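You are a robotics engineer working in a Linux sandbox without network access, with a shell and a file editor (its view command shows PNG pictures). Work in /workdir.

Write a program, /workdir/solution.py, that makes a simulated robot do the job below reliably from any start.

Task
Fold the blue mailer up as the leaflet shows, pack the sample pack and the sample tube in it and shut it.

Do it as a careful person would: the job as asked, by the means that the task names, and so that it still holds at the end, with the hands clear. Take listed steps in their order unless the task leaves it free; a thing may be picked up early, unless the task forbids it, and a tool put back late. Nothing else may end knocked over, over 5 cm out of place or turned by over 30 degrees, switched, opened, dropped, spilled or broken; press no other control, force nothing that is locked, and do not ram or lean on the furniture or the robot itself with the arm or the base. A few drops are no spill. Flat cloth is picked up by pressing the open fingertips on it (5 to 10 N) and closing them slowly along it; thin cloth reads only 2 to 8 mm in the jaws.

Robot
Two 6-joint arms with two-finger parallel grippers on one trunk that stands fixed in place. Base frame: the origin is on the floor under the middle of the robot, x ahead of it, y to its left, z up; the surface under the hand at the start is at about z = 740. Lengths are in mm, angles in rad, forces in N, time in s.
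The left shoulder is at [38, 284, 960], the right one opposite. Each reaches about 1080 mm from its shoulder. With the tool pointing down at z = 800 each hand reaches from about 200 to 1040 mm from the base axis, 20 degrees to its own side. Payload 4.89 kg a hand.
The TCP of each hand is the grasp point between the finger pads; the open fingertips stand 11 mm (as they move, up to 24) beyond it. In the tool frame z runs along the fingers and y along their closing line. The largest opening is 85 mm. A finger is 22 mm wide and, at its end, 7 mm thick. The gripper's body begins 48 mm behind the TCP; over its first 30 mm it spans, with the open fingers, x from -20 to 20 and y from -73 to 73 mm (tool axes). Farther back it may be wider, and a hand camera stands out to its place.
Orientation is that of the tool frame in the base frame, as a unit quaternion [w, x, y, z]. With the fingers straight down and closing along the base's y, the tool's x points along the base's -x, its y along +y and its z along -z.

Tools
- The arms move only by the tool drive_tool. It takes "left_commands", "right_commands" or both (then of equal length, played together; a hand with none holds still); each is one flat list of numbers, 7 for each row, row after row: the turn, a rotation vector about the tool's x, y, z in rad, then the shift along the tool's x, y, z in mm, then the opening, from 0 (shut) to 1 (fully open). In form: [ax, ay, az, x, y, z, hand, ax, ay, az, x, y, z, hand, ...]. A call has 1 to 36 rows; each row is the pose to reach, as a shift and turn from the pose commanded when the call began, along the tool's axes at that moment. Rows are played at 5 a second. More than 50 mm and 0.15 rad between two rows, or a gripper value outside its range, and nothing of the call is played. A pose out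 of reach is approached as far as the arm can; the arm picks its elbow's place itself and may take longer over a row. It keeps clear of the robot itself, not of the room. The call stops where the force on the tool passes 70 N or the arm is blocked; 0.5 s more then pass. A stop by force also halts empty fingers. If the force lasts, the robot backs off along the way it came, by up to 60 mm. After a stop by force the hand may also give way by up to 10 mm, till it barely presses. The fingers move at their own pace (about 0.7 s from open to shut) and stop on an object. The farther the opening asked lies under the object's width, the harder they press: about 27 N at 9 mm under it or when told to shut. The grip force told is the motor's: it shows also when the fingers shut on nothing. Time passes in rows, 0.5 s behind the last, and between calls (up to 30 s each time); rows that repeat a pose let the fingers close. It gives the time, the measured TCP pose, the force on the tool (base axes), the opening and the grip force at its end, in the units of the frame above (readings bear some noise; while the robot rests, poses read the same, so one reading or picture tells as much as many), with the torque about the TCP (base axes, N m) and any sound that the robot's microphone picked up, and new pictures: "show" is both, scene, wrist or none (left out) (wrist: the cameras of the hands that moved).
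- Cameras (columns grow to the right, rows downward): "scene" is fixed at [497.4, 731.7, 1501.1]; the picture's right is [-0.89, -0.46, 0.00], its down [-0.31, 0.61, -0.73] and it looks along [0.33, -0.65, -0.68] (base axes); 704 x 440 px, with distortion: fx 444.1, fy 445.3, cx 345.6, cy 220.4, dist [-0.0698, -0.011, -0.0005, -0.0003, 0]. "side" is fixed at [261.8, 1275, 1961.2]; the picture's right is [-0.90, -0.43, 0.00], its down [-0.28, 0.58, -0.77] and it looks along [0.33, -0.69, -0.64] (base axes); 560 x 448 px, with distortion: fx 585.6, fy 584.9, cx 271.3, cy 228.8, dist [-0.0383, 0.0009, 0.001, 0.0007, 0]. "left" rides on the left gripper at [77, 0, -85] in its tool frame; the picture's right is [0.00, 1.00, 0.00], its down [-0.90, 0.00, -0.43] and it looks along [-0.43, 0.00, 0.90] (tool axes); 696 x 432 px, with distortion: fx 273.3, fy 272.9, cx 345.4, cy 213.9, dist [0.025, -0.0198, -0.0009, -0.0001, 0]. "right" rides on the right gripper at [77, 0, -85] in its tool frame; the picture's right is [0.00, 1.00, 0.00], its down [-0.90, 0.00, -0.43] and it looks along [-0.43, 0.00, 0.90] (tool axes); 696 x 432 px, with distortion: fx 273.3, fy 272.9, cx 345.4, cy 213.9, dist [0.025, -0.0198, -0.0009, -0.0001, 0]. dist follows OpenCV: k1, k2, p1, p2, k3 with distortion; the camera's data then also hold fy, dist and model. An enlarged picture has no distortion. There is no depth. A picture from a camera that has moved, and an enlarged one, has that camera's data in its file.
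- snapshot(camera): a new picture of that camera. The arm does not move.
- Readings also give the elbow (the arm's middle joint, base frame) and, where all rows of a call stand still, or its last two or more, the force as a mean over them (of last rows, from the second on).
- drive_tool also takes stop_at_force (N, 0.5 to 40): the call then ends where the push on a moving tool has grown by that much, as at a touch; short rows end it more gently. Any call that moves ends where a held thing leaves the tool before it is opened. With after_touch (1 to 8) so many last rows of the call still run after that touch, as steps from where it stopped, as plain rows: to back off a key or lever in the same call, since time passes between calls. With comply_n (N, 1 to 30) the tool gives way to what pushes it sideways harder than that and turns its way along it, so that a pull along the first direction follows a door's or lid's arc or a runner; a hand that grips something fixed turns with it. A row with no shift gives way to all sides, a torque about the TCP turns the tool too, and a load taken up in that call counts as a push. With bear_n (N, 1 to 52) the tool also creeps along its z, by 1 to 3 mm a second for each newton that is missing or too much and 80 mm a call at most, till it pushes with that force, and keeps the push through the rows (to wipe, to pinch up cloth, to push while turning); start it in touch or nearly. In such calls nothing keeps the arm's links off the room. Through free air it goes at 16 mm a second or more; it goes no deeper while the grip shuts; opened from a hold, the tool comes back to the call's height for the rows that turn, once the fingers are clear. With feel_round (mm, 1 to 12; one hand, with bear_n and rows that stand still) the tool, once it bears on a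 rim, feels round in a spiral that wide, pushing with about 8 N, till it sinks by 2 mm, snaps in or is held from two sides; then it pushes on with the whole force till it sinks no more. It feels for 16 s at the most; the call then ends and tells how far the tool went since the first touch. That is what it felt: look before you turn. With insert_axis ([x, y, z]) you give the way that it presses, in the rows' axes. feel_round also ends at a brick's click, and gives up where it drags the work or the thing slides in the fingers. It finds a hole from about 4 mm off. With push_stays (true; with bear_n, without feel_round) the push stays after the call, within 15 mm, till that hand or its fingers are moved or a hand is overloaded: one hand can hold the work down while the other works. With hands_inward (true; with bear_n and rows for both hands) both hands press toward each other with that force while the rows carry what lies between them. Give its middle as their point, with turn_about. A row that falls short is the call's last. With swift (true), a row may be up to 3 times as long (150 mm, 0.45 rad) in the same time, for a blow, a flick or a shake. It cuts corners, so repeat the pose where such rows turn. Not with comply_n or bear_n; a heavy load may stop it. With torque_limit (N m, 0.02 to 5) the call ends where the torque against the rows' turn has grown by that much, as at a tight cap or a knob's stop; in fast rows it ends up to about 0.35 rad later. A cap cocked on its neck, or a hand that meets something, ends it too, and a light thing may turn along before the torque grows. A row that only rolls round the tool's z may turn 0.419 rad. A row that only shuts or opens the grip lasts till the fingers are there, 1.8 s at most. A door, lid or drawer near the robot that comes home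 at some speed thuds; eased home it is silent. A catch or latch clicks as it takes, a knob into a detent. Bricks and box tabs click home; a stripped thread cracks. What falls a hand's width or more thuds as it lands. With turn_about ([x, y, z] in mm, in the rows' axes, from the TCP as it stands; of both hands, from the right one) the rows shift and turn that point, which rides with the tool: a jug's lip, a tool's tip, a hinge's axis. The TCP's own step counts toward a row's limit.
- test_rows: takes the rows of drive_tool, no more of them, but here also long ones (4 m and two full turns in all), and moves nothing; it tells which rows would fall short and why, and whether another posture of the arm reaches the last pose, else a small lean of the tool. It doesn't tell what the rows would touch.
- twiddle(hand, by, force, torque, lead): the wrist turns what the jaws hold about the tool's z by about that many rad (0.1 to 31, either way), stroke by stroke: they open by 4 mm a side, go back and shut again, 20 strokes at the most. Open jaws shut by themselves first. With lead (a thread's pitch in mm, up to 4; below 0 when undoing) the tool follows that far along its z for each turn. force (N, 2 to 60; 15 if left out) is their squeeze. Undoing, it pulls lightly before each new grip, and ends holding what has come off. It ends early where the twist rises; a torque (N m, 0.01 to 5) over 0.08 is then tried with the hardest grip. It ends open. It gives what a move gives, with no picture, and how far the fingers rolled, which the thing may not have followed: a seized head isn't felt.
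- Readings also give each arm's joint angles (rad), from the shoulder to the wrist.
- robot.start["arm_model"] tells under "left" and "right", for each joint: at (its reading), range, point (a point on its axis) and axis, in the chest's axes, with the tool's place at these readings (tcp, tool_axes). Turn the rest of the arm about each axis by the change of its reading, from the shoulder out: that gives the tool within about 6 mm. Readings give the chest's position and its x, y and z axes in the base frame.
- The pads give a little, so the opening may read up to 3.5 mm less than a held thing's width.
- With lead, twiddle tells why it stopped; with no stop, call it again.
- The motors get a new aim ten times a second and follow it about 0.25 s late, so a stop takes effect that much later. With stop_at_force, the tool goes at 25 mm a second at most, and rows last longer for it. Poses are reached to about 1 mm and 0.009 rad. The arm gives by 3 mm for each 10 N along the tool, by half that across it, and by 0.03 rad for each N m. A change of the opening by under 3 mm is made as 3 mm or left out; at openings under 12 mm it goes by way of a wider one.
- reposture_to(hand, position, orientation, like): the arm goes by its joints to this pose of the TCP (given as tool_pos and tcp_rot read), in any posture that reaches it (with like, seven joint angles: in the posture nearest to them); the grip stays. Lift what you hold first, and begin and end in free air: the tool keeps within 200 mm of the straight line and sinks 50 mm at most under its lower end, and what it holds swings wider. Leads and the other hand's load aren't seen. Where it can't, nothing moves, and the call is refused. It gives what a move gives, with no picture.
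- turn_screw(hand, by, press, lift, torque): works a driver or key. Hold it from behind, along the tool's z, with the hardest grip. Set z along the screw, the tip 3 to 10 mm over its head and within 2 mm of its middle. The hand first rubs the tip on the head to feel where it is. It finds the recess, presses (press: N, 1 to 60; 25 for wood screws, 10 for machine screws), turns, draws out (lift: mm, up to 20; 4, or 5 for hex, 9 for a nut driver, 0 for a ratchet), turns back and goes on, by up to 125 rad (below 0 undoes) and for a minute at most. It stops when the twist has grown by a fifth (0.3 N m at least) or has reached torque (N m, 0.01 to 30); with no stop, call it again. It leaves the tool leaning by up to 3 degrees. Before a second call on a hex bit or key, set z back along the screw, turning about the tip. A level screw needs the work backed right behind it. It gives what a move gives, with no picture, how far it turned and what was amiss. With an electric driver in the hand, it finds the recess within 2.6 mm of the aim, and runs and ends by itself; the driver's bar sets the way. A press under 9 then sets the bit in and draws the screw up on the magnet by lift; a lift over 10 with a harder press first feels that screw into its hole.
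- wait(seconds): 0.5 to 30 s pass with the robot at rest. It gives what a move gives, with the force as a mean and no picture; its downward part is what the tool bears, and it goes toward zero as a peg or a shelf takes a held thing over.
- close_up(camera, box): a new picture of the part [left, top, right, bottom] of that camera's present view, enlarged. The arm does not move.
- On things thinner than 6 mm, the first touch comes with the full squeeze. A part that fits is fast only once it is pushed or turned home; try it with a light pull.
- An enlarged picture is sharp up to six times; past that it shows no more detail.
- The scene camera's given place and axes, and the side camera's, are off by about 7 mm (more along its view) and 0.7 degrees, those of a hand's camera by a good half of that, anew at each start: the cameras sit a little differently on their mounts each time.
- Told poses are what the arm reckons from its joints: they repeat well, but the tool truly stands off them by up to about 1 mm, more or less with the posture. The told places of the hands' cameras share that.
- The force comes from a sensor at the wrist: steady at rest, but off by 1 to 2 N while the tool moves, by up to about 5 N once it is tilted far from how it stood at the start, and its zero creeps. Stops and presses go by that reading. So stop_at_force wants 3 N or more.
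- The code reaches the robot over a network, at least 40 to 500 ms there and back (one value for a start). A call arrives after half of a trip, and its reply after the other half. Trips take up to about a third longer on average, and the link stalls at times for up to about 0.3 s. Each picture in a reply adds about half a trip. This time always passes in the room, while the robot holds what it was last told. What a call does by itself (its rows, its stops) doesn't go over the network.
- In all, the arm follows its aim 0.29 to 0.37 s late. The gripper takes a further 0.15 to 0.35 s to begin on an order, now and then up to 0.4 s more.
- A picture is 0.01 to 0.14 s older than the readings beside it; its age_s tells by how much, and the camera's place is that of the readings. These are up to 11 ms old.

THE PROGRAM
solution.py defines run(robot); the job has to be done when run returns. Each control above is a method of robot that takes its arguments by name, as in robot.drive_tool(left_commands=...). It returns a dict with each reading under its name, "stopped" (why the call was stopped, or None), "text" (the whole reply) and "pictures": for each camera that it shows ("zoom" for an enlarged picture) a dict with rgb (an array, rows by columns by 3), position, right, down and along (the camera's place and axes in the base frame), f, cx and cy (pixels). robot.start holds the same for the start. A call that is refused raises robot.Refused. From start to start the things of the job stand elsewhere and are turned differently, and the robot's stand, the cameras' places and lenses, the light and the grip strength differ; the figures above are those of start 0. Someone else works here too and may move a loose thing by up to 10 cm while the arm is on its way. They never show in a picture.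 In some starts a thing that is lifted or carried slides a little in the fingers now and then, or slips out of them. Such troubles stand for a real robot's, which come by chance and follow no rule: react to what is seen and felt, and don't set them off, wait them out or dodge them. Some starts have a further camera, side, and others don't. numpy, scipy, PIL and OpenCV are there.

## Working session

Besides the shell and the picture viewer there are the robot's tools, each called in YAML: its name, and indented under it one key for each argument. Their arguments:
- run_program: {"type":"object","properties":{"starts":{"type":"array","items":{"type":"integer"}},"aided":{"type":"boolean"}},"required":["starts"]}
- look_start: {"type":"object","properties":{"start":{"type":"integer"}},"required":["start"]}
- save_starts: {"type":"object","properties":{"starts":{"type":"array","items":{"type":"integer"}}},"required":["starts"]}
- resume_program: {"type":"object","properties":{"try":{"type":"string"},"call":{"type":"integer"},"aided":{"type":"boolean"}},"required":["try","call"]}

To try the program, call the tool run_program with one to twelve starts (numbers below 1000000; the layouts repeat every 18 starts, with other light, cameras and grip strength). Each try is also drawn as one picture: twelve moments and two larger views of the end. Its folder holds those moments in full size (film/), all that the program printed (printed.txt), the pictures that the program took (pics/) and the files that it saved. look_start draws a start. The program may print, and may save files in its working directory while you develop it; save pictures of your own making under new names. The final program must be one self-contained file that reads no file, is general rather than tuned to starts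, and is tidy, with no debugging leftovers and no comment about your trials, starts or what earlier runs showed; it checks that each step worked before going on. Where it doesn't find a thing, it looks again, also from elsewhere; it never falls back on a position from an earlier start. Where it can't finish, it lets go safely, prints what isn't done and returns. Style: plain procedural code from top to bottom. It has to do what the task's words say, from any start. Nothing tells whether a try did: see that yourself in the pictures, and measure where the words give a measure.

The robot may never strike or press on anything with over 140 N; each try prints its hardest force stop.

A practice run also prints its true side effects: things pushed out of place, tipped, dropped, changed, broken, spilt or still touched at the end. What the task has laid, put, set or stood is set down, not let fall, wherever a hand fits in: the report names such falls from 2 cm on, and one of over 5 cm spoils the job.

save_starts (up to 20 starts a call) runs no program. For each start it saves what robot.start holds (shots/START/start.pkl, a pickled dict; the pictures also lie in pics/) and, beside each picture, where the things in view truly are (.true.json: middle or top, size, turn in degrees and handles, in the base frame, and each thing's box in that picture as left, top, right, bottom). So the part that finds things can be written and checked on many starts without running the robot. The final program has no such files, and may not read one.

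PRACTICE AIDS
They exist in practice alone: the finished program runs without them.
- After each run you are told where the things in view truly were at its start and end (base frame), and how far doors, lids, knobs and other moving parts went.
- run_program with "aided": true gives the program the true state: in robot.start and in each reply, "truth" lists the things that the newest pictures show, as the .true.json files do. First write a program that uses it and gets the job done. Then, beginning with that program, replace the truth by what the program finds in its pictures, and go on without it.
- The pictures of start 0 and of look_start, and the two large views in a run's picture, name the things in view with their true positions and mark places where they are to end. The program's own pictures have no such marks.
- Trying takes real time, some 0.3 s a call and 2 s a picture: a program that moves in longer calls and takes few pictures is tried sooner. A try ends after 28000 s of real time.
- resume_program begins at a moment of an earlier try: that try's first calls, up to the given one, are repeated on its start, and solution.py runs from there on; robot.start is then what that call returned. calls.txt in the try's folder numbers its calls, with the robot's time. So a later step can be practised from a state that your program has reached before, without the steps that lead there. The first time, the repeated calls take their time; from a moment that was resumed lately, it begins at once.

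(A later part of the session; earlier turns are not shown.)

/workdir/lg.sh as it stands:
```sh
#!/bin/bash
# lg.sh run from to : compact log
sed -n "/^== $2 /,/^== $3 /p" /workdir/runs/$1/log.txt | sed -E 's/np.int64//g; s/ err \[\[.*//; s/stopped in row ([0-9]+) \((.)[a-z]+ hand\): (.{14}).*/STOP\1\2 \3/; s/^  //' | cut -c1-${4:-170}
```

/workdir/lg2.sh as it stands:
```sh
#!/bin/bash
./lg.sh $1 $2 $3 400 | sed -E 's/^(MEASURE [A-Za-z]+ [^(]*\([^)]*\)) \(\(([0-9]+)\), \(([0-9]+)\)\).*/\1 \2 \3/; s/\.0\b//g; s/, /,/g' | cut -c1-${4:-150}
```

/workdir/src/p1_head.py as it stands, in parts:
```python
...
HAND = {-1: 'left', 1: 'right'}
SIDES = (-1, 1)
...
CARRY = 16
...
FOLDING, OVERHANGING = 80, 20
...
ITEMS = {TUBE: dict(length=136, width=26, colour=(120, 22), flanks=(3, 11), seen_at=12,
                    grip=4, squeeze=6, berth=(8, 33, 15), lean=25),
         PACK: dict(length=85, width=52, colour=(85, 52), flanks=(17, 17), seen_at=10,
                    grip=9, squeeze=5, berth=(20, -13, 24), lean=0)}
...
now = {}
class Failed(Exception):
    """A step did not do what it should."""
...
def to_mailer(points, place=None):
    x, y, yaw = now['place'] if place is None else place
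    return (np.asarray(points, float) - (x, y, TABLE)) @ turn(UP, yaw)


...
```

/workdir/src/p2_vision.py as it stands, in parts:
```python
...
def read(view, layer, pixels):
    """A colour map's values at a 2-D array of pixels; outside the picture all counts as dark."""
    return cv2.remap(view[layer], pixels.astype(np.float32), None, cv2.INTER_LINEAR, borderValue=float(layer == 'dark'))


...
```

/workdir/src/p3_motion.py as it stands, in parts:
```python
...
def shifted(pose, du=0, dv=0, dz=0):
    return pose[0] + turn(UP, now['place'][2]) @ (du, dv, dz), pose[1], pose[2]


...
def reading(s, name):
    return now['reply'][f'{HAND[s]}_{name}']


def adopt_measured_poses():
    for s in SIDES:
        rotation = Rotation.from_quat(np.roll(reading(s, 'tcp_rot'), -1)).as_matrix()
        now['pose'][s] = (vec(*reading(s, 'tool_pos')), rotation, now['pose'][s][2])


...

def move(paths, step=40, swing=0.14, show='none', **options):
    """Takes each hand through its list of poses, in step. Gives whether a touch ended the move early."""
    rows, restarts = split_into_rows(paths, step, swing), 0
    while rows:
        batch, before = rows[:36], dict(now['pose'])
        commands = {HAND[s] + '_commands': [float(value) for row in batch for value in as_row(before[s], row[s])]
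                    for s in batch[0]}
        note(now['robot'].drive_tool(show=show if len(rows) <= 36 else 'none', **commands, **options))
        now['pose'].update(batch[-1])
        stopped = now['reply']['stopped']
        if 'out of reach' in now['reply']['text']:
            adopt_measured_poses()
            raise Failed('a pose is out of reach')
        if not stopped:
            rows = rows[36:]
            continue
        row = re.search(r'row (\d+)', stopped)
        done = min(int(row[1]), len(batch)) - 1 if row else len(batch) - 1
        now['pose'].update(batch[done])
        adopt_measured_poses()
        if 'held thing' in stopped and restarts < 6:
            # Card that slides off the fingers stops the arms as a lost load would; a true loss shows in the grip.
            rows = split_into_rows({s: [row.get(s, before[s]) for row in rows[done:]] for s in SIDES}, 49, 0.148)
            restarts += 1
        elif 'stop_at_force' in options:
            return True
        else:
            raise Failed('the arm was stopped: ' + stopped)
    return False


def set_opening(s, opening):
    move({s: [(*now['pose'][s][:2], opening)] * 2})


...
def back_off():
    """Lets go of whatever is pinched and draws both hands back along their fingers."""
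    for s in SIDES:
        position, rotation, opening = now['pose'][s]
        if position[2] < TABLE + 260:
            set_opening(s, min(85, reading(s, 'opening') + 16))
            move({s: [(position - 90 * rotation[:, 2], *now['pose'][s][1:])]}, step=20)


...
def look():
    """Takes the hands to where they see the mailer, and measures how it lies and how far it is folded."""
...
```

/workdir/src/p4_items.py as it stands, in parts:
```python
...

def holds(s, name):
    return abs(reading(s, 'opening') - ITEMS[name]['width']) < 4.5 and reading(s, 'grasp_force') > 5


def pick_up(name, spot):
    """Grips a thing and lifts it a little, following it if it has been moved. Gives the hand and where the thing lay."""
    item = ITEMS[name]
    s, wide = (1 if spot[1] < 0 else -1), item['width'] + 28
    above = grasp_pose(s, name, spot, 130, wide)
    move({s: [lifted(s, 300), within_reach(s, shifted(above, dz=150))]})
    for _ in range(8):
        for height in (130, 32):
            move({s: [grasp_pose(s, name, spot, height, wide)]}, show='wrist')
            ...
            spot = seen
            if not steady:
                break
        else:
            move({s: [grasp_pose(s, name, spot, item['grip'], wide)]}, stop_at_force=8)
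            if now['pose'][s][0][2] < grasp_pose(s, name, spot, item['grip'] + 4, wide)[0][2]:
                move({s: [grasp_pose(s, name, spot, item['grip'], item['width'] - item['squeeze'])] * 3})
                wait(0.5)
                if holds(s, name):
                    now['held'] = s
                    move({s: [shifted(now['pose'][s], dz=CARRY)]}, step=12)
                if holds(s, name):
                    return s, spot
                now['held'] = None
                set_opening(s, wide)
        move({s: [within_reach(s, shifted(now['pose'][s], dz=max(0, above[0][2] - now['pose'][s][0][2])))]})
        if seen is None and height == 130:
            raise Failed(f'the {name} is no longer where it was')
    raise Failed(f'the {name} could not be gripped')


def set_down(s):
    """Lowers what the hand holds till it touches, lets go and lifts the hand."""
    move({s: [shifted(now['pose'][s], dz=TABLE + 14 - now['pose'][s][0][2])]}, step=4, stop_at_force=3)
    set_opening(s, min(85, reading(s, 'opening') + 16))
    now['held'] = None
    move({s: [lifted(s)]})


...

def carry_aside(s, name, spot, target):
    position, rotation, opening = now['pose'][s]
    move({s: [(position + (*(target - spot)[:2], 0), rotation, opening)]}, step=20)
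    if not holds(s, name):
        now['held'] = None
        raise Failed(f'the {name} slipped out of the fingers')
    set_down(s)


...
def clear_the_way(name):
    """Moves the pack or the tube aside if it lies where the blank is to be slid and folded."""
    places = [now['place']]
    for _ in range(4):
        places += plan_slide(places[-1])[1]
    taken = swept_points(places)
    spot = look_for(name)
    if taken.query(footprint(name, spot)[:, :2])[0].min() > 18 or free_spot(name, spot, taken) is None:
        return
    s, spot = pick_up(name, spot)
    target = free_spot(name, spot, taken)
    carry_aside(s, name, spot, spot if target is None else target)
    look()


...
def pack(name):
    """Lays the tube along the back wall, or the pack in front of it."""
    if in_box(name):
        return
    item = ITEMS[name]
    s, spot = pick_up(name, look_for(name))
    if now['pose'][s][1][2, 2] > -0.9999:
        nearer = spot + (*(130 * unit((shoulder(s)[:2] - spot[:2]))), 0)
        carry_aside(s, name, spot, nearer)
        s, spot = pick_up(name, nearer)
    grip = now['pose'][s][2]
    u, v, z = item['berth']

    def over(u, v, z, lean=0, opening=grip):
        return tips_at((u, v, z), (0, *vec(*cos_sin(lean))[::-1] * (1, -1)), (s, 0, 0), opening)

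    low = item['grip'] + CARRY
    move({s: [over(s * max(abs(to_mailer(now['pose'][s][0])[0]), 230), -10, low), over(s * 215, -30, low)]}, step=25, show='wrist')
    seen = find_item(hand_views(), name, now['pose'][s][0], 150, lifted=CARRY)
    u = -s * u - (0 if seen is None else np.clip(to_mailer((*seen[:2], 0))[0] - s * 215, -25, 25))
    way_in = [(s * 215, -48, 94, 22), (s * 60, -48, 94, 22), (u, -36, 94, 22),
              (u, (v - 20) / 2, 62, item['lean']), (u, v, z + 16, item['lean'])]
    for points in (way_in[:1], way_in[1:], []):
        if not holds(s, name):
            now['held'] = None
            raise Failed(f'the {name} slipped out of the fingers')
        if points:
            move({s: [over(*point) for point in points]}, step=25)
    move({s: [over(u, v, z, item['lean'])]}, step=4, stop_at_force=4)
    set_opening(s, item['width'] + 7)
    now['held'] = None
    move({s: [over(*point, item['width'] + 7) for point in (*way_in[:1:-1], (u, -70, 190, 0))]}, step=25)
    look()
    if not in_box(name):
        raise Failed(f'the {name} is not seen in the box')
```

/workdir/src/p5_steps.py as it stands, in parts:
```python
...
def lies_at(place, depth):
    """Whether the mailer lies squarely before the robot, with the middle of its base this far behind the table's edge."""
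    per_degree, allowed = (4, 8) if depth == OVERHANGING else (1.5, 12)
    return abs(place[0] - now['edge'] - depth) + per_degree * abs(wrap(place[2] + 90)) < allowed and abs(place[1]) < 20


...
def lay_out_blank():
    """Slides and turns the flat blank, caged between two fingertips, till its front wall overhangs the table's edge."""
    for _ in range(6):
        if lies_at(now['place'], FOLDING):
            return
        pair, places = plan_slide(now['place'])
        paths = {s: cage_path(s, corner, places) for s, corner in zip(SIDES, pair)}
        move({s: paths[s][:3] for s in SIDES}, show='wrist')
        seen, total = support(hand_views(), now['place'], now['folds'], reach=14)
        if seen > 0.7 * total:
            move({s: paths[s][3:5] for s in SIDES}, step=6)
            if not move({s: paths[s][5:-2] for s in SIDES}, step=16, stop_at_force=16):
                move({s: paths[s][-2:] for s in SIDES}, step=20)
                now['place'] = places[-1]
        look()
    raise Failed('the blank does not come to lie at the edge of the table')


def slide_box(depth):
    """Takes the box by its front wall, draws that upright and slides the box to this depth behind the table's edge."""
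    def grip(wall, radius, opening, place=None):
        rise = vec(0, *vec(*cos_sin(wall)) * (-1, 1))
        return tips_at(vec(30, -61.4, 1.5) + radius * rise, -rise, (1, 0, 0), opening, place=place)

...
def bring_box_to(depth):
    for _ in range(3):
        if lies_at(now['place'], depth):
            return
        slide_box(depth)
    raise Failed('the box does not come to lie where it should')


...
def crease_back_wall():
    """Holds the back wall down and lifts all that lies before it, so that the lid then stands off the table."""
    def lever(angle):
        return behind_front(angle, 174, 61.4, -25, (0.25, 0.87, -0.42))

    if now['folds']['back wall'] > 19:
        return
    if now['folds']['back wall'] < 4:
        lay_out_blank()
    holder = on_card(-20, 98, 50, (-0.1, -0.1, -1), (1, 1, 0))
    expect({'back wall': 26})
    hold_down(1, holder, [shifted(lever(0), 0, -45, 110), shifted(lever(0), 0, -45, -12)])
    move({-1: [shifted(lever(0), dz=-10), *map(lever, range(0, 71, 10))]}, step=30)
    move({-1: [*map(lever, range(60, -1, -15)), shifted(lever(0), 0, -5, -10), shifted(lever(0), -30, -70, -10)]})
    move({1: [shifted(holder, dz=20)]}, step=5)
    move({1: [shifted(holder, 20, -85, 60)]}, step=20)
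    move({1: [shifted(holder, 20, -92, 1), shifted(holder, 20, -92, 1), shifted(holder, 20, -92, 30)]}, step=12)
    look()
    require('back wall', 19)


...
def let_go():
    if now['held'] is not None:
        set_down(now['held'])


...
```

```bash
cd /workdir && sed -n 1,200p mysim.py | cut -c1-220
```

```text
"""My own rough model of the cell (prototyping only)."""
import numpy as np, mujoco, cv2, pickle
from scipy.spatial import ConvexHull
from scipy.spatial.transform import Rotation as Rot
import kin
def rect(u0,u1,v0,v1): return [(u0,v0),(u1,v0),(u1,v1),(u0,v1)]
def mir(P,a,b): return [(a*u,b*v) for u,v in P]
EAR=[(100,65),(154,65.2),(158,68),(158,106),(135,120),(100,122)]
WING=[(92,127.3),(102,128.3),(112,133),(127,149),(146,180),(146,217),(93,237),(92,237)]
TUCK=[(-87.5,244),(87.5,244),(87.5,281),(84.8,291),(77.5,298.3),(67.5,301),(-67.5,301),(-77.5,298.3),(-84.8,291),(-87.5,281)]
PAN=[('base',None,(0,0),None,rect(-102,102,-60.4,60.4),0),('fw','base',(0,-61.4),(0,-1),rect(-100.5,100.5,-124.4,-61.4),200),
     ('bw','base',(0,61.4),(0,1),rect(-100.5,100.5,61.4,124.4),200),('lid','bw',(0,124.4),(0,1),rect(-92,92,124.4,244),184),('tf','lid',(0,244),(0,1),TUCK,175)]
for n,s in (('l',-1),('r',1)):
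    PAN+=[(n+'fe','fw',(100*s,-90),(s,0),mir(EAR,s,-1),58),(n+'be','bw',(100*s,90),(s,0),mir(EAR,s,1),58),(n+'lw','lid',(92*s,180),(s,0),mir(WING,s,1),111),
          (n+'ow','base',(103.2*s,0),(s,0),mir(rect(103.2,166.4,-62,62),s,1),123),(n+'wt',n+'ow',(166.4*s,0),(s,0),mir(rect(166.4,173,-58,58),s,1),128),
          (n+'iw',n+'wt',(173*s,0),(s,0),mir([(173,-58),(234,-55),(234,55),(173,58)],s,1),116)]
NAMES=[p[0] for p in PAN[1:]]
f=lambda v:' '.join(f'{x/1000:.6f}' for x in v)
def box(n,lo,hi,extra=''):
    lo,hi=np.array(lo,float),np.array(hi,float); return f'<geom name="{n}" type="box" pos="{f((lo+hi)/2)}" size="{f(abs(hi-lo)/2)}" {extra}/>'
def xml(c,yaw,edge,items):
    ass=[]
    def body(p,org):
        n,_,pv,d,P,L=p; pv=np.array(pv,float); P=np.array(P,float)-pv
        if len(P)==4 and n[1:]!='iw': g=box(n,[*P.min(0),-1.5],[*P.max(0),1.5],'class="card"')
        else:
            ass.append(f'<mesh name="{n}" vertex="{" ".join(f([*q,z]) for q in P for z in (-1.5,1.5))}"/>'); g=f'<geom name="{n}" type="mesh" mesh="{n}" class="card"/>'
        if n=='base':
            g=box(n,[-93.7,-60.4,-1.5],[93.7,60.4,1.5],'class="card"')
            for k in (-1,1):
                g+=box(f'base{k}o',[98.3*k,-60.4,-1.5],[102*k,60.4,1.5],'class="card"')+''.join(box(f'base{k}{i}',[93.7*k,a,-1.5],[98.3*k,b,1.5],'class="card"') for i,(a,b) in enumerate(((-60.4,-45),(-19,19),(45,60.4))))
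        if n[1:]=='iw':
            k=np.sign(pv[0]); g+=''.join(box(f'{n[0]}tab{i}',[58*k,a,-1.5],[64.7*k,a+22,1.5],'class="card"') for i,a in enumerate((-43,21)))
        kids=''.join(body(q,pv) for q in PAN if q[1]==n)
        if d is None: return f'<body name="base" pos="{f([*c,741.5])}" euler="0 0 {yaw}"><freejoint name="base"/>{g}{kids}</body>'
        hi=150 if n[1:] in('wt','iw') else 178
        return f'<body name="{n}" pos="{f([*(pv-org),0])}"><joint name="{n}" axis="{d[1]} {-d[0]} 0" range="-34 {hi}" damping="{L*2.5e-5}" armature="4e-6" frictionloss="0.0105" solimpfriction="0.999 0.9999 0.001" solrefl
    mailer=body(PAN[0],0); hands=''; eq=''; act=''
    for h in 'LR':
        fg=''
        for s,k in ((1,'a'),(-1,'b')):
            fg+=f'''<body name="{h}{k}" gravcomp="1"><inertial pos="0 0 0" mass="0.1" diaginertia="1e-4 1e-4 1e-4"/><joint name="{h}{k}" type="slide" axis="0 {s} 0" range="0 0.0427" damping="100" armature="1"/>
              <joint name="{h}{k}z" type="slide" axis="0 0 1" damping="10" armature="1"/>{box(h+k+'pad',[-11,0,-13],[11,6.5*s,24.2],'class="grip" friction="0.8"')}
              {box(h+k+'back',[-11,6.5*s,-15],[11,12.5*s,17.5],'class="grip"')}<geom name="{h}{k}foll" type="mesh" mesh="{h}{k}f" class="grip"/></body>'''
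            eq+=f'<joint joint1="{h}{k}z" joint2="{h}{k}" polycoef="0 0.099 -9.55 0 0" solref="0.003 1" solimp="0.99 0.999 0.001"/>'
            ass.append(f'<mesh name="{h}{k}f" vertex="{" ".join(f([x,y*s,z]) for x in (-13.5,13.5) for y,z in ((3,-14),(12.5,-14),(30,-22),(32,-27),(30,-33),(3,-26)))}"/>')
            ass.append(f'<mesh name="{h}{k}c" vertex="{" ".join(f([x,y*s,z]) for x in (-7,7) for y,z in ((25,-30),(33,-28),(66,-63),(66,-74),(30,-88)))}"/>')
            fg+=f'<geom name="{h}{k}coup" type="mesh" mesh="{h}{k}c" class="grip"/>'+box(h+k+'link',[-19.5,8*s,-80],[19.5,22*s,-32],'class="grip"')
        eq+=f'<joint joint1="{h}a" joint2="{h}b" solref="0.003 1" solimp="0.99 0.999 0.001"/>'
        act+=f'<position name="{h}" joint="{h}a" kp="12000" forcerange="-54 54"/>'
        hands+=f'''<body name="{h}" pos="0.5 {0.3 if h=='L' else -0.3} 1.2" gravcomp="1"><freejoint name="{h}"/><inertial pos="0 0 0" mass="1.5" diaginertia="0.015 0.015 0.015"/>{fg}
          {box(h+'palm',[-20,-42,-95],[20,42,-65],'class="grip"')}{box(h+'cam',[63,-21,-122],[100,21,-82],'class="grip"')}{box(h+'brk',[30,-15,-128],[70,15,-112],'class="grip"')}{box(h+'box',[-55,-20,-128],[-32,20,-78],'
          <geom name="{h}body" type="cylinder" size="0.039 0.095" pos="0 0 -0.19" class="grip"/></body>'''
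    it=''.join(f'<body name="{n}" pos="{f([*p,740+s[2]/2])}" euler="0 0 {y}"><freejoint name="{n}"/>{box(n,-np.array(s)/2,np.array(s)/2,"density=\"400\" conaffinity=\"7\"")}</body>' for n,p,y,s in items)
    return f'''<mujoco><option timestep="0.001" integrator="implicitfast" cone="elliptic" impratio="10"><flag multiccd="enable"/></option>
    <default><geom friction="0.5" solref="0.003 1" solimp="0.98 0.999 0.0005"/><default class="card"><geom density="160" contype="1" conaffinity="7" friction="0.32"/></default>
    <default class="grip"><geom contype="2" conaffinity="0" mass="0"/></default></default><asset>{''.join(ass)}</asset>
    <worldbody>{box('table',[edge,-700,710],[1300,700,740],'conaffinity="7"')}{mailer}{hands}{it}</worldbody><equality>{eq}</equality><actuator>{act}</actuator></mujoco>'''
class Refused(Exception): pass
def segdist(a,b,c,d):
    t=np.linspace(0,1,12)[:,None]; P=a+(b-a)*t; e=d-c; s=np.clip((P-c)@e/(e@e),0,1)[:,None]; return np.linalg.norm(P-c-s*e,axis=1).min()
class Robot:
    Refused=Refused
    def __init__(s,c=(704,94),yaw=-87,edge=586,items=(('pack',(906,374),177,(85,52,19)),('tube',(719,-324),-150,(136,26,17))),keep=.47,creep=.58,My=1.1,angles=None):
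        s.args=(c,yaw,edge,items); s.build(); m,d=s.m,s.d
        s.keep,s.creep=keep,creep; s.My=np.array([p[5] for p in PAN[1:]])*My/1000; s.rest=np.zeros(len(NAMES)); s.peak=s.rest.copy(); s.top=s.rest.copy()
        for n,a in (angles or {}).items():
            i=NAMES.index(n); s.rest[i]=s.top[i]=d.qpos[s.qa[i]]=np.radians(a); s.peak[i]=np.radians(a)/.6
        R=np.diag([-1.,1,-1]); s.cmd={'left':(np.array([519,211,1010.]),R,85.),'right':(np.array([673,-283,1070.]),R,85.)}; s.latched={}; s.F={}; s.seen={}; s.warn={}; s.film=[]
        for h in s.cmd:
            a=m.joint(h[0].upper()).qposadr[0]; d.qpos[a:a+3]=s.cmd[h][0]/1000; d.qpos[a+3:a+7]=[0,0,1,0]
        mujoco.mj_forward(m,d); s.play({h:[s.cmd[h]] for h in s.cmd},.6); s.start=s.reply()
    def build(s):
        s.m=m=mujoco.MjModel.from_xml_string(xml(*s.args)); s.d=mujoco.MjData(m); s.jid=[m.joint(n).id for n in NAMES]; s.qa=m.jnt_qposadr[s.jid]
    def __getstate__(s):
        st={k:v for k,v in s.__dict__.items() if k not in('m','d','film')}; st['q']=(s.d.qpos.copy(),s.d.time,s.d.ctrl.copy()); return st
    def __setstate__(s,st):
        s.__dict__.update(st); s.film=[]; s.build(); s.d.qpos[:],s.d.time,s.d.ctrl[:]=st['q']; s.crease(0); mujoco.mj_forward(s.m,s.d)
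    def crease(s,dt):
        q=s.d.qpos[s.qa]; y=np.radians(6); s.peak=np.maximum(s.peak,q); sb=np.maximum(y,y+(1-s.keep)*(s.peak-y))
        up=np.maximum(s.rest,np.minimum(q-y,s.keep*(q-y)+np.maximum(0,s.rest-s.keep*(s.peak-y))*0)); up+=np.maximum(0,s.creep*q-up)*(q-up>y)*dt/4
        s.top=np.where(up>s.rest,up,s.top); s.rest=up
        k=s.My/sb; r=s.rest.copy(); a=dict(zip(NAMES,np.degrees(q)))
        for n in 'lr':
            if abs(a[n+'ow']-90)<5 and a[n+'ow']+a[n+'wt']+a[n+'iw']>266 and a[n+'wt']>80: s.latched[n]=1
            if n in s.latched:
                for p in('ow','wt','iw'): i=NAMES.index(n+p); k[i]=1.5; r[i]=np.pi/2
        s.m.jnt_stiffness[s.jid]=k; s.m.qpos_spring[s.qa]=r
    def play(s,rows,T,stop=None):
        m,d=s.m,s.d; n=len(next(iter(rows.values()))); F0={h:s.F.get(h,np.zeros(3)).copy() for h in rows}; e=np.zeros(3); qt=np.zeros(4)
        for i in range(n):
            seg=[]; Ti=T
            for h,a in s.cmd.items():
                b=rows[h][i] if h in rows else a; H=h[0].upper(); j=m.joint(H); mujoco.mju_mat2Quat(qt,np.ascontiguousarray(a[1]).ravel())
                seg.append((h,a[0]/1000,(b[0]-a[0])/1000,qt.copy(),Rot.from_matrix(a[1].T@b[1]).as_rotvec(),b[2]/2000,j.qposadr[0],j.dofadr[0],m.actuator(H).id)); s.cmd[h]=b
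                if stop: Ti=max(Ti,np.linalg.norm(b[0]-a[0])/25)
                if abs(b[2]-a[2])>3 and np.linalg.norm(b[0]-a[0])<.01: Ti=max(Ti,.3+abs(b[2]-a[2])/120)
            N=int(round(Ti/.004))
            for k in range(N):
                fr=(k+1)/N
                for h,p0,dp,q0,rv,w,qa,da,ai in seg:
                    qt[:]=q0; mujoco.mju_quatIntegrate(qt,rv,fr); mujoco.mju_subQuat(e,qt,d.qpos[qa+3:qa+7]); F=3000*(p0+dp*fr-d.qpos[qa:qa+3]); s.F[h]=-F
                    d.qfrc_applied[da:da+3]=F+130*(dp/Ti-d.qvel[da:da+3]); d.qfrc_applied[da+3:da+6]=33*e+1.3*(rv/Ti-d.qvel[da+3:da+6])
                    d.ctrl[ai]+=min(.00024,max(-.00024,w-d.ctrl[ai]))
                if k%3==0: s.crease(.012)
                mujoco.mj_step(m,d,4)
                if k%10==9:
                    s.contacts()
                    for h,p0,dp,*_ in seg:
                        if h in rows and (np.linalg.norm(s.F[h])>70 or stop and np.linalg.norm(s.F[h]-F0[h])>stop+2):
                            for h2,p0,dp,*_ in seg: s.cmd[h2]=((p0+dp*fr)*1000,)+s.cmd[h2][1:]
                            return 'force '+h
            s.arms()
    def contacts(s):
        m,d=s.m,s.d; w=np.zeros(6); tot={}
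        for i in range(d.ncon):
            g=d.contact.geom[i]; k=tuple(sorted((m.geom(g[0]).name,m.geom(g[1]).name)))
            if 'table' in k and k[0][0] not in 'LR': continue
            mujoco.mj_contactForce(m,d,i,w); tot[k]=tot.get(k,0)+w[0]
        for k,v in tot.items():
            if v>.15: s.seen[k]=max(s.seen.get(k,0),v)
    def arms(s):
        C={}
        def W(k,v): s.warn[k]=min(s.warn.get(k,1e9),round(v,2))
        for h,(p,R,w) in s.cmd.items():
            k=kin.ik(h,p,R,getattr(s,'flip',{}).get(h,1))
            if k is None: W(h+' noik',0); continue
            if k['slack']<12: W(h+' reach',k['slack'])
            q=k['q']; q[3]=(q[3]+.8)%(2*np.pi)-.8
            for i,(lo,hi) in enumerate(((-2.967,2.967),(-1.658,1.955),(-1,2.8),(-1.152,4.765),(.25,2.9),(-3.,3.))):
                if not lo<(abs(q[i]) if i==4 else q[i])<hi: W(f'{h} q{i+1}',q[i])
            C[h]=kin.capsules(k,p)+[(p+R@[60,0,-105],p+R@[82,0,-100],28),(p+R@[0,-45,-62],p+R@[0,45,-62],20),(p-R[:,2]*60,p+R[:,2]*10,14)]
            for a,b,r in C[h][:6]:
                for e in(a,b):
                    if e[0]+r>s.args[2] and e[2]-r<750: W(h+' table',e[2]-r-740)
                    if np.hypot(e[0],e[1])-r<190 and e[2]<1100: W(h+' trunk',np.hypot(e[0],e[1])-r)
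        s.caps=C
        if len(C)==2:
            dm=min((segdist(a,b,c,e)-r-t,i,j) for i,(a,b,r) in enumerate(C['left']) for j,(c,e,t) in enumerate(C['right']))
            if dm[0]<25: W(f'arm-arm{dm[1]}{dm[2]}',dm[0])
    def pose(s,n):
        b=s.d.body(n); R=b.xmat.reshape(3,3); return b.xpos*1000,np.degrees(np.arctan2(R[1,0],R[0,0])),np.degrees(np.arccos(min(1,R[2,2])))
    def reply(s,stopped=None):
        r=dict(time_s=round(s.d.time,1),stopped=stopped,text='',pictures={})
        for h in s.cmd:
            b=s.d.body(h[0].upper()); w=2000*s.d.joint(h[0].upper()+'a').qpos[0]
            r.update({h+'_tool_pos':np.round(b.xpos*1000,1).tolist(),h+'_tcp_rot':b.xquat.tolist(),h+'_wrist_force':np.round(s.F[h],1).tolist(),h+'_opening':round(w,1),h+'_grasp_force':round(abs(s.d.actuator(h[0].upper()
        p,y,t=s.pose('base'); r['state']=dict(c=p,yaw=y,tilt=t,ang=dict(zip(NAMES,np.degrees(s.d.qpos[s.qa]))),items={n[0]:s.pose(n[0]) for n in s.args[3]},latched=list(s.latched)); return r
    def drive_tool(s,left_commands=None,right_commands=None,stop_at_force=None,show=None,**kw):
        rows={}
        for h,c in (('left',left_commands),('right',right_commands)):
            if c is None: continue
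            c=np.reshape(c,(-1,7)); p,R,_=s.cmd[h]; rows[h]=[(p+R@r[3:6],R@Rot.from_rotvec(r[:3]).as_matrix(),85*r[6]) for r in c]
            for a,b in zip([s.cmd[h]]+rows[h],rows[h]):
                if len(c)>36 or np.linalg.norm(a[0]-b[0])>50.01 or Rot.from_matrix(a[1].T@b[1]).magnitude()>.1501: raise Refused('row')
        st=s.play(rows,.2,stop_at_force)
        if st:
            for h in s.cmd: b=s.d.body(h[0].upper()); s.cmd[h]=(b.xpos*1000,b.xmat.reshape(3,3).copy(),s.cmd[h][2])
        s.play({h:[s.cmd[h]] for h in rows},.5); return s.reply(st)
    def reposture_to(s,hand,position,orientation,like=None):
        q=orientation; b=(np.array(position,float),Rot.from_quat([q[1],q[2],q[3],q[0]]).as_matrix(),s.cmd[hand][2]); s.flip=getattr(s,'flip',{}); s.flip[hand]=1 if like[5]>0 else -1
        s.play({hand:[b]},3); s.play({hand:[b]},.5); return s.reply()
    def wait(s,seconds): s.play({h:[s.cmd[h]] for h in s.cmd},seconds); return s.reply()
    def notes(s):
        t=' '.join(f'{a}-{b}:{v:.0f}' if v>1.5 else f'{a}-{b}:{v:.1f}' for (a,b),v in sorted(s.seen.items())); w=s.warn; s.seen={}; s.warn={}
        return t+(f' WARN{ {k:float(v) for k,v in w.items()} }' if w else '')
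    def solids(s):
        m,d=s.m,s.d; out=[]
            z=m.geom_size[g]; n=m.geom(g).name
            if m.geom_type[g]==6: V=np.array([[a,b,c] for a in(-1,1) for b in(-1,1) for c in(-1,1)])*z
            elif m.geom_type[g]==7: i=m.geom_dataid[g]; V=m.mesh_vert[m.mesh_vertadr[i]:][:m.mesh_vertnum[i]]
            else: V=np.array([[z[0]*np.cos(a),z[0]*np.sin(a),c*z[1]] for a in np.arange(10)*.628 for c in(-1,1)])
            col=(205,205,205) if n=='table' else (90,170,90) if n[0]=='L' else (90,90,200) if n[0]=='R' else (60,200,230) if n in('pack','tube') else (230,190,90) if n[1:] in('fe','be','lw') else (200,130,60)
            out.append(((V@d.geom_xmat[g].reshape(3,3).T+d.geom_xpos[g])*1000,col))
        for h,C in getattr(s,'caps',{}).items():
            for a,b,r in C[2:5]:
                o=np.array([[x,y,z] for x in(-1,0,1) for y in(-1,0,1) for z in(-1,0,1) if x or y or z],float); o*=r/np.linalg.norm(o,axis=1)[:,None]; out.append((np.vstack([a+o,b+o]),(150,190,150) if h=='left' else (150,
        return out
    def snap(s,tag='',az=210,el=30,half=230,at=None,size=(400,330)):
        W,H=size; a,e=np.radians([az,el]); v=np.array([np.cos(a)*np.cos(e),np.sin(a)*np.cos(e),np.sin(e)]); rt=np.array([-np.sin(a),np.cos(a),0]); A=np.array([rt,np.cross(rt,v),v]); k=W/2/half
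        c=s.pose('base')[0]+(np.array([20,0,70]) if at is None else at); Z=np.full((H,W),-1e9); I=np.full((H,W,3),255,np.uint8); ID=np.zeros((H,W)); yy,xx=np.mgrid[:H,:W]
        for n,(V,col) in enumerate(s.solids()):
            P=(V-c)@A.T*k+[W/2,H/2,0]; hull=ConvexHull(P)
            for t,q in zip(hull.simplices,hull.equations):
                if q[2]<1e-3: continue
                M=np.zeros((H,W),np.uint8); cv2.fillConvexPoly(M,np.round(P[t,:2]*16).astype(np.int32),1,8,4); i=np.nonzero(M)
                z=np.minimum(-(q[0]*i[1]+q[1]*i[0]+q[3])/q[2],P[t,2].max()); ok=z>Z[i]; i=(i[0][ok],i[1][ok]); Z[i]=z[ok]; I[i]=np.array(col)*(.55+.45*abs(q[:3]@[.3,-.5,.81])); ID[i]=n+1+round(q[:3]@[.1,.2,.3],2)
        I[:-1,:-1][(abs(np.diff(ID,axis=0))[:,:-1]>.6)|(abs(np.diff(ID,axis=1))[:-1]>.6)]=30
        cv2.putText(I,tag,(4,14),0,.45,(0,0,0),1); s.film.append(I)
    def sheet(s,path='/tmp/f.png',cols=3):
        F=s.film+[s.film[0]*0]*(-len(s.film)%cols); cv2.imwrite(path,np.vstack([np.hstack(F[i:i+cols]) for i in range(0,len(F),cols)]))
if __name__=='__main__':
    import time; r=Robot(angles=dict(fw=80,bw=80,lfe=90,liw=45,lwt=45)); t=time.time(); r.wait(2); print(time.time()-t,r.reply(),r.notes()); r.snap('a',half=400); r.snap('b',az=180,el=80,half=400); r.sheet()
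```

```bash
cd /workdir && python - <<'E'
import re
def sub(f,a,b):
    s=open(f).read(); assert s.count(a)==1,(f,a,s.count(a)); open(f,'w').write(s.replace(a,b))
p3,p4,p5='src/p3_motion.py','src/p4_items.py','src/p5_steps.py'
sub(p3,'''def adopt_measured_poses():
    for s in SIDES:''','''def adopt_measured_poses(sides=SIDES):
    for s in sides:''')
sub(p3,'''        if 'out of reach' in now['reply']['text']:
            adopt_measured_poses()
            raise Failed('a pose is out of reach')
        if not stopped:
            rows = rows[36:]
            continue
''','''        if not stopped:
            short = [s for s in batch[0] if f'{HAND[s]} hand out of reach' in now['reply']['text']]
            adopt_measured_poses(short)
            if any(np.linalg.norm(now['pose'][s][0] - batch[-1][s][0]) > 8 for s in short):
                raise Failed('a pose is out of reach')
            rows = rows[36:]
            continue
''')
sub(p3,'''        if 'held thing' in stopped and restarts < 6:
            # Card that slides off the fingers stops the arms as a lost load would; a true loss shows in the grip.
''','''        if 'held thing' in stopped and restarts < 6:
            # Card that slides off the fingers stops the arms as a lost load would; a true loss shows in the grip.
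            check_load()
''')
sub(p3,'''def move(paths,''','''def holds(s, name):
    return abs(reading(s, 'opening') - ITEMS[name]['width']) < 4.5 and reading(s, 'grasp_force') > 5


def check_load():
    """Makes sure that the pack or the tube, if one is being carried, is still in the fingers."""
    if now['held'] and not holds(*now['held']):
        name, now['held'] = now['held'][1], None
        raise Failed(f'the {name} slipped out of the fingers')


def move(paths,''')
sub(p3,'''            move({s: [(position - 90 * rotation[:, 2], *now['pose'][s][1:])]}, step=20)''',
'''            room = 40 / max(rotation[0, 2], 0.45)
            move({s: [(position - room * rotation[:, 2], *now['pose'][s][1:])]}, step=20)''')
sub(p3,'''draws both hands back along their fingers."""''','''draws both hands back along their fingers, less far toward the trunk."""''')
sub(p4,'''def holds(s, name):
    return abs(reading(s, 'opening') - ITEMS[name]['width']) < 4.5 and reading(s, 'grasp_force') > 5


''','')
sub(p4,'''                if holds(s, name):
                    now['held'] = s
                    move({s: [shifted(now['pose'][s], dz=CARRY)]}, step=12)
                if holds(s, name):
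                    return s, spot
                now['held'] = None
                set_opening(s, wide)''','''                if holds(s, name):
                    now['held'] = (s, name)
                    carry(s, [shifted(now['pose'][s], dz=CARRY)], step=12)
                    return s, spot
                set_opening(s, wide)''')
sub(p4,'''def pick_up(name, spot):''','''def carry(s, path, **options):
    move({s: path}, **options)
    check_load()


def pick_up(name, spot):''')
sub(p4,'''def carry_aside(s, name, spot, target):
    position, rotation, opening = now['pose'][s]
    move({s: [(position + (*(target - spot)[:2], 0), rotation, opening)]}, step=20)
    if not holds(s, name):
        now['held'] = None
        raise Failed(f'the {name} slipped out of the fingers')
    set_down(s)''','''def carry_aside(s, spot, target):
    position, rotation, opening = now['pose'][s]
    carry(s, [(position + (*(target - spot)[:2], 0), rotation, opening)], step=20)
    set_down(s)''')
sub(p4,"carry_aside(s, name, spot, spot if","carry_aside(s, spot, spot if")
sub(p4,"carry_aside(s, name, spot, nearer)","carry_aside(s, spot, nearer)")
sub(p4,"    move({s: [over(s * max(abs(to_mailer(now['pose'][s][0])[0]), 230), -10, low), over(s * 215, -30, low)]}, step=25, show='wrist')",
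       "    carry(s, [over(s * max(abs(to_mailer(now['pose'][s][0])[0]), 230), -10, low), over(s * 215, -30, low)], step=25, show='wrist')")
sub(p4,'''    for points in (way_in[:1], way_in[1:], []):
        if not holds(s, name):
            now['held'] = None
            raise Failed(f'the {name} slipped out of the fingers')
        if points:
            move({s: [over(*point) for point in points]}, step=25)
''','''    carry(s, [over(*point) for point in way_in], step=25)
''')
sub(p5,'''    if now['held'] is not None:
        set_down(now['held'])''','''    if now['held']:
        set_down(now['held'][0])''')
sub(p5,"(4, 8) if depth == OVERHANGING else (1.5, 12)","(4, 8) if depth == OVERHANGING else (2.5, 13)")
sub(p5,"(0.25, 0.87, -0.42)","(0.4, 0.87, -0.42)")
sub(p5,"shifted(lever(0), -30, -70, -10)","shifted(lever(0), -50, -45, -10)")
sub(p5,'''    for _ in range(6):
        if lies_at(now['place'], FOLDING):
            return
        pair''','''    for attempts_left in range(9, -1, -1):
        if lies_at(now['place'], FOLDING):
            return
        if not attempts_left:
            raise Failed('the blank does not come to lie at the edge of the table')
        pair''')
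sub(p5,'''        look()
    raise Failed('the blank does not come to lie at the edge of the table')
''','''        look()
''')
sub(p5,'''    for _ in range(3):
        if lies_at(now['place'], depth):
            return
        slide_box(depth)
    raise Failed('the box does not come to lie where it should')''','''    for _ in range(3):
        if not lies_at(now['place'], depth):
            slide_box(depth)
    if not lies_at(now['place'], depth):
        raise Failed('the box does not come to lie where it should')''')
E
grep -n "def lay_out_blank" -A22 src/p5_steps.py; ./lg2.sh 031_start45 18 19 170 | head -70; ./lg2.sh 031_start50 15 17 170
```

```text
57:def lay_out_blank():
58-    """Slides and turns the flat blank, caged between two fingertips, till its front wall overhangs the table's edge."""
59-    for attempts_left in range(9, -1, -1):
60-        if lies_at(now['place'], FOLDING):
61-            return
62-        if not attempts_left:
63-            raise Failed('the blank does not come to lie at the edge of the table')
64-        pair, places = plan_slide(now['place'])
65-        paths = {s: cage_path(s, corner, places) for s, corner in zip(SIDES, pair)}
66-        move({s: paths[s][:3] for s in SIDES}, show='wrist')
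67-        seen, total = support(hand_views(), now['place'], now['folds'], reach=14)
68-        if seen > 0.7 * total:
69-            move({s: paths[s][3:5] for s in SIDES}, step=6)
70-            if not move({s: paths[s][5:-2] for s in SIDES}, step=16, stop_at_force=16):
71-                move({s: paths[s][-2:] for s in SIDES}, step=20)
72-                now['place'] = places[-1]
73-        look()
74-
75-
76-def slide_box(depth):
77-    """Takes the box by its front wall, draws that upright and slides the box to this depth behind the table's edge."""
78-    def grip(wall, radius, opening, place=None):
79-        rise = vec(0, *vec(*cos_sin(wall)) * (-1, 1))
== 18 shut the lid after call 212 real 2012s
213 553.1 hold_down:526  | l[-1,1,0]w40 r[0,1,0]w52.4
214 554.5 hold_down:527  | l[-1,-1,13]w40.7 r[0,0,0]w52.4
215 555.6 shut_lid:1173 tf=49 lid=3 | l[-1,-2,12]w40.7 r[0,1,1]w48.3
216 556.8 shut_lid:1173 tf=63 lid=6 | l[-1,-1,12]w40.7 r[0,1,2]w48.3
217 557.9 shut_lid:1173 tf=80 lid=10 bw=91 | l[-1,-1,12]w40.7 r[1,1,4]w48.3
218 559.3 shut_lid:1173 tf=90 lid=19 | l[-2,-1,12]w40.7 r[0,0,4]w48.8
219 561 shut_lid:1173 tf=101 lid=34 | l[-2,-1,12]w40.7 r[0,-1,4]w46
220 562.4 shut_lid:1173 tf=110 lid=47 | l[-2,-1,12]w40.7 r[-1,-3,4]w43.7
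221 563.6 shut_lid:1173 tf=113 lid=56 | l[-1,-1,12]w40.7 r[-1,-3,3]w43.7
222 564.7 shut_lid:1173 lid=62 | l[-2,-1,12]w40.7 r[0,-3,2]w43.7
223 565.9 shut_lid:1173 tf=110 lid=67 | l[-1,-1,12]w40.7 r[1,-2,2]w43.7
224 568.8 shut_lid:1174 tf=61 fw=91 lid=86 | l[-1,0,12]w40.5 r[1,-2,12]w67.2
225 577.4 shut_lid:1175  | l[-1,0,12]w40.5 r[1,-1,12]w67.6
226 578.8 shut_lid:1176 lid=53 | l[-2,0,12]w40.7 r[1,1,-1]w65.1
227 581.5 look:579  | l[-1,0,1]w84.9 r[0,1,1]w85.1
MEASURE True [666.5,-2.3,-90] ([666,-1],-90) 516 548
TROUBLE the lid stays at 55 degrees
228 584 look:579  | l[-1,0,1]w84.9 r[0,1,0]w85.1
MEASURE True [666.8,-1.8,-89.9] ([666,-1],-90) 522 553
229 587.7 hold_down:526  | l[-1,1,0]w40 r[0,1,0]w52.4
230 589.1 hold_down:527  | l[-2,-1,14]w40.7 r[0,0,0]w52.4
231 590.9 shut_lid:1173 tf=91 lid=68 bw=88 mailer[674,0,741,-87,0] pack[662,-16,752,92,0] tube[709,7,751,92,0] | l[-2,2,12]w40.5 r[3,-4,2]w43.2
232 592 shut_lid:1173 tf=89 lid=73 | l[-2,2,12]w40.5 r[2,-4,2]w42.8
233 593.2 shut_lid:1173 tf=84 lid=78 | l[-2,2,12]w40.5 r[2,-4,2]w42.8
234 596.1 shut_lid:1174 tf=53 lid=86 | l[-2,2,11]w40.5 r[1,-2,10]w67.6
235 604.7 shut_lid:1175  | l[-2,2,12]w40.5 r[1,-2,10]w67.6
236 606.3 shut_lid:1176 tf=57 lid=54 bw=91 | l[-2,0,2]w40 r[0,1,-1]w66.5 STOP3r the held thing
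237 607.3 shut_lid:1176  | l[-1,2,13]w40.5 r[0,1,-1]w66.5
238 610 look:579  | l[-1,0,1]w85.1 r[0,1,0]w85.1
MEASURE True [674.9,-1.3,-86.8] ([675,0],-87) 508 549
TROUBLE the lid stays at 56 degrees
239 612.5 look:579  | l[-2,-1,1]w85.1 r[0,1,0]w85.1
MEASURE True [676,-1.1,-86.9] ([675,0],-87) 523 551
240 616.1 slide_box:861 tf=40 lid=87 mailer[702,3,750,-86,8] pack[688,-14,759,93,8] tube[735,10,765,94,8] | l[-1,0,0]w85.1 r[3,-1,21]w40.5
241 617.9 slide_box:862 tf=63 lid=79 mailer[709,4,741,-85,0] pack[695,-13,752,93,0] tube[739,12,751,95,0] | l[-1,0,0]w85.1 r[0,0,0]w0
TROUBLE the front wall is not in the fingers
242 619 back_off:541  | l[-1,0,0]w85.1 r[0,0,1]w0
243 620.8 back_off:542  | l[-1,0,0]w85.1 r[0,0,0]w0
244 622.4 back_off:541 tf=66 mailer[717,5,741,-84,0] pack[703,-11,752,94,0] tube[747,14,751,96,0] | l[-1,0,0]w85.1 r[0,0,0]w16.1
245 624.1 back_off:542 tf=63 lid=54 | l[-1,0,0]w85.1 r[0,0,0]w16.1
246 626.6 look:579  | l[-2,-1,1]w85.1 r[0,1,0]w85.1
MEASURE True [718,3.6,-84.5] ([717,5],-84) 441 516
== 15 pack the tube after call 162 real 1882s
ITEM sample tube [776,-350,112] ([773,-342,748],110)
163 472.3 pick_up:650  | l[-2,1,1]w85.2 r[0,0,0]w54.4
164 474 pick_up:653  | l[-1,1,1]w85.2 r[1,0,0]w54.4
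ITEM sample tube [772,-341,111] ([773,-342,748],110)
165 475.3 pick_up:675  | l[-1,1,1]w85.2 r[1,1,0]w54.4
166 476.4 pick_up:653  | l[-2,1,1]w85.2 r[1,0,0]w54.4
ITEM sample tube [772,-340,110] ([773,-342,748],110)
167 478 pick_up:653  | l[-1,1,1]w85.2 r[1,-1,0]w54.4
ITEM sample tube [772,-340,111] ([773,-342,748],110)
168 480.2 pick_up:664  | l[-1,1,2]w85.2 r[1,0,0]w54.4
169 483 pick_up:666  | l[-2,1,1]w85.2 r[1,0,0]w26
170 484.2 pick_up:667  | l[-1,1,1]w85.2 r[0,-1,1]w26
171 485.6 pick_up:670  tube[773,-342,764,111,0] | l[-2,1,1]w85.2 r[1,0,-1]w26
172 488.9 pack:760  tube[634,-233,748,85,0] | l[-1,1,1]w85.2 r[1,0,0]w19.2 STOP11r the held thing
173 490.1 pack:760  | l[-1,0,2]w85.2 r[0,0,0]w19.2
ITEM sample tube None ([634,-233,748],85)
TROUBLE the sample tube slipped out of the fingers
174 492.2 back_off:541  | l[-1,0,2]w85.2 r[0,0,0]w35.2
175 494.2 back_off:542  | l[-1,0,2]w85.2 r[0,0,-1]w35.2
176 496.7 look:579  | l[-1,0,1]w85.2 r[1,-1,0]w84.8
MEASURE True [662.6,1.9,-89.7] ([663,2],-90) 615 639
ITEM sample tube [633,-239,86] ([634,-233,748],85)
177 500 pick_up:650  | l[-1,0,1]w85.2 r[0,0,0]w54
178 501.7 pick_up:653  | l[-1,0,1]w85.2 r[0,0,0]w54
ITEM sample tube [633,-231,85] ([634,-233,748],85)
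179 503.3 pick_up:653  | l[-1,1,1]w85.2 r[1,0,0]w54
ITEM sample tube [633,-230,85] ([634,-233,748],85)
180 505.5 pick_up:664  | l[-1,0,1]w85.2 r[0,0,0]w54
181 508.3 pick_up:666  | l[-1,0,1]w85.2 r[1,-1,0]w26
182 509.5 pick_up:667  | l[-1,0,1]w85.2 r[0,0,0]w26
183 510.8 pick_up:670  tube[633,-233,764,85,0] | l[-1,0,1]w85.2 r[1,-1,0]w26
184 512.4 pack:760  tube[634,-216,764,90,0] | l[-1,0,1]w85.2 r[1,0,0]w26
ITEM sample tube [635,-212,90] ([634,-216,764],90)
185 514.2 pack:770  tube[614,-216,838,91,22] | l[-2,0,1]w85.2 r[1,0,-1]w26
186 518.1 pack:770  tube[694,7,774,91,25] | l[-1,0,1]w85.2 r[1,0,0]w26
187 520 pack:771  tube[694,7,759,91,25] | l[-2,0,1]w85.2 r[1,0,0]w26
188 521.7 pack:772  tube[697,7,751,90,0] | l[-2,0,1]w85.2 r[1,0,1]w32.8
189 524.9 pack:774  | l[-2,0,0]w85.2 r[1,0,-1]w32.8
190 527.5 look:579  | l[-2,0,1]w85.2 r[1,-1,0]w85.2
MEASURE True [662.9,1.8,-89.7] ([663,2],-90) 613 637
== 16 pack the pack after call 190 real 2033s
ITEM sample pack None ([897,361,749],41)
191 531.1 look_for:618  | l[0,0,0]w85.2 r[0,0,-1]w85.2
ITEM sample pack [898,362,41] ([897,361,749],41)
192 534.2 pick_up:650  | l[0,0,0]w80 r[0,-1,0]w85.2
193 536 pick_up:653  | l[0,0,-1]w80 r[0,0,0]w85.2
ITEM sample pack [898,363,41] ([897,361,749],41)
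194 537.6 pick_up:653  | l[0,-1,0]w80 r[0,0,0]w85.2
ITEM sample pack [900,364,41] ([897,361,749],41)
195 539.5 pick_up:664  | l[0,0,0]w80 r[1,0,0]w85.2
196 542.4 pick_up:666  | l[0,0,0]w50.8 r[1,0,0]w85.2
197 543.6 pick_up:667  | l[0,0,1]w50.8 r[1,0,0]w85.2
198 544.9 pick_up:670  pack[897,361,765,41,0] | l[-1,0,-1]w50.8 r[1,0,0]w85.2
199 546.5 pack:760  pack[893,362,749,38,0] | l[-1,0,-1]w47.6 r[1,0,0]w85.2 STOP4l the held thing
200 551.6 pack:760  | l[-1,0,-1]w47.6 r[1,0,0]w85.2
ITEM sample pack None ([893,362,749],38)
TROUBLE the sample pack slipped out of the fingers
201 553.5 back_off:541  | l[-1,0,-1]w63.6 r[1,0,0]w85.2
202 555.5 back_off:542  | l[0,0,-2]w63.6 r[1,-1,0]w85.2
203 558.2 look:579  | l[-2,0,0]w85.2 r[1,0,1]w85.2
MEASURE True [662.8,2,-89.6] ([663,2],-90) 611 632
ITEM sample pack None ([893,362,749],38)
204 561.9 look_for:618  | l[-1,-1,-1]w85.2 r[1,-1,0]w85.2
ITEM sample pack [894,364,38] ([893,362,749],38)
205 564.9 pick_up:650  | l[-1,0,-1]w80.4 r[0,0,0]w85.2
206 566.6 pick_up:653  | l[0,0,0]w80.4 r[0,0,0]w85.2
ITEM sample pack [894,363,38] ([893,362,749],38)
207 568.2 pick_up:653  | l[0,0,0]w80.4 r[1,-1,0]w85.2
ITEM sample pack [896,364,38] ([893,362,749],38)
208 570.2 pick_up:664  | l[-2,0,-1]w80.4 r[1,-1,0]w85.2
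209 572.8 pick_up:666  | l[-2,-1,2]w51.2 r[1,0,0]w85.2
210 574 pick_up:667  | l[-2,-2,4]w51.2 r[1,0,0]w85.2
211 575.3 pick_up:670  pack[893,361,765,38,0] | l[-1,0,-2]w51.2 r[1,0,0]w85.2
212 580.6 pack:760  pack[631,221,762,-89,2] | l[-1,-1,-1]w50.8 r[1,-1,0]w85.2
ITEM sample pack [632,218,90] ([631,221,762],-89)
213 582.3 pack:770  pack[615,220,832,-90,22] | l[-1,1,-2]w50.8 r[1,0,0]w85.2
214 586.2 pack:770  pack[649,-16,777,-90,2] | l[-1,-1,-1]w50.8 r[1,0,0]w85.2
215 588.1 pack:771  pack[649,-16,761,-90,2] | l[0,0,-1]w50.8 r[1,0,0]w85.2
216 589.8 pack:772  pack[649,-16,752,-90,0] | l[-1,0,0]w59.2 r[1,0,0]w85.2
217 592.7 pack:774  | l[0,0,-1]w59.2 r[1,0,0]w85.2
218 595.4 look:579  | l[-2,1,1]w85.2 r[1,0,0]w85.2
MEASURE True [662.7,2,-89.6] ([663,2],-90) 589 611
== 17 fold the tuck flap after call 218 real 2231s
```

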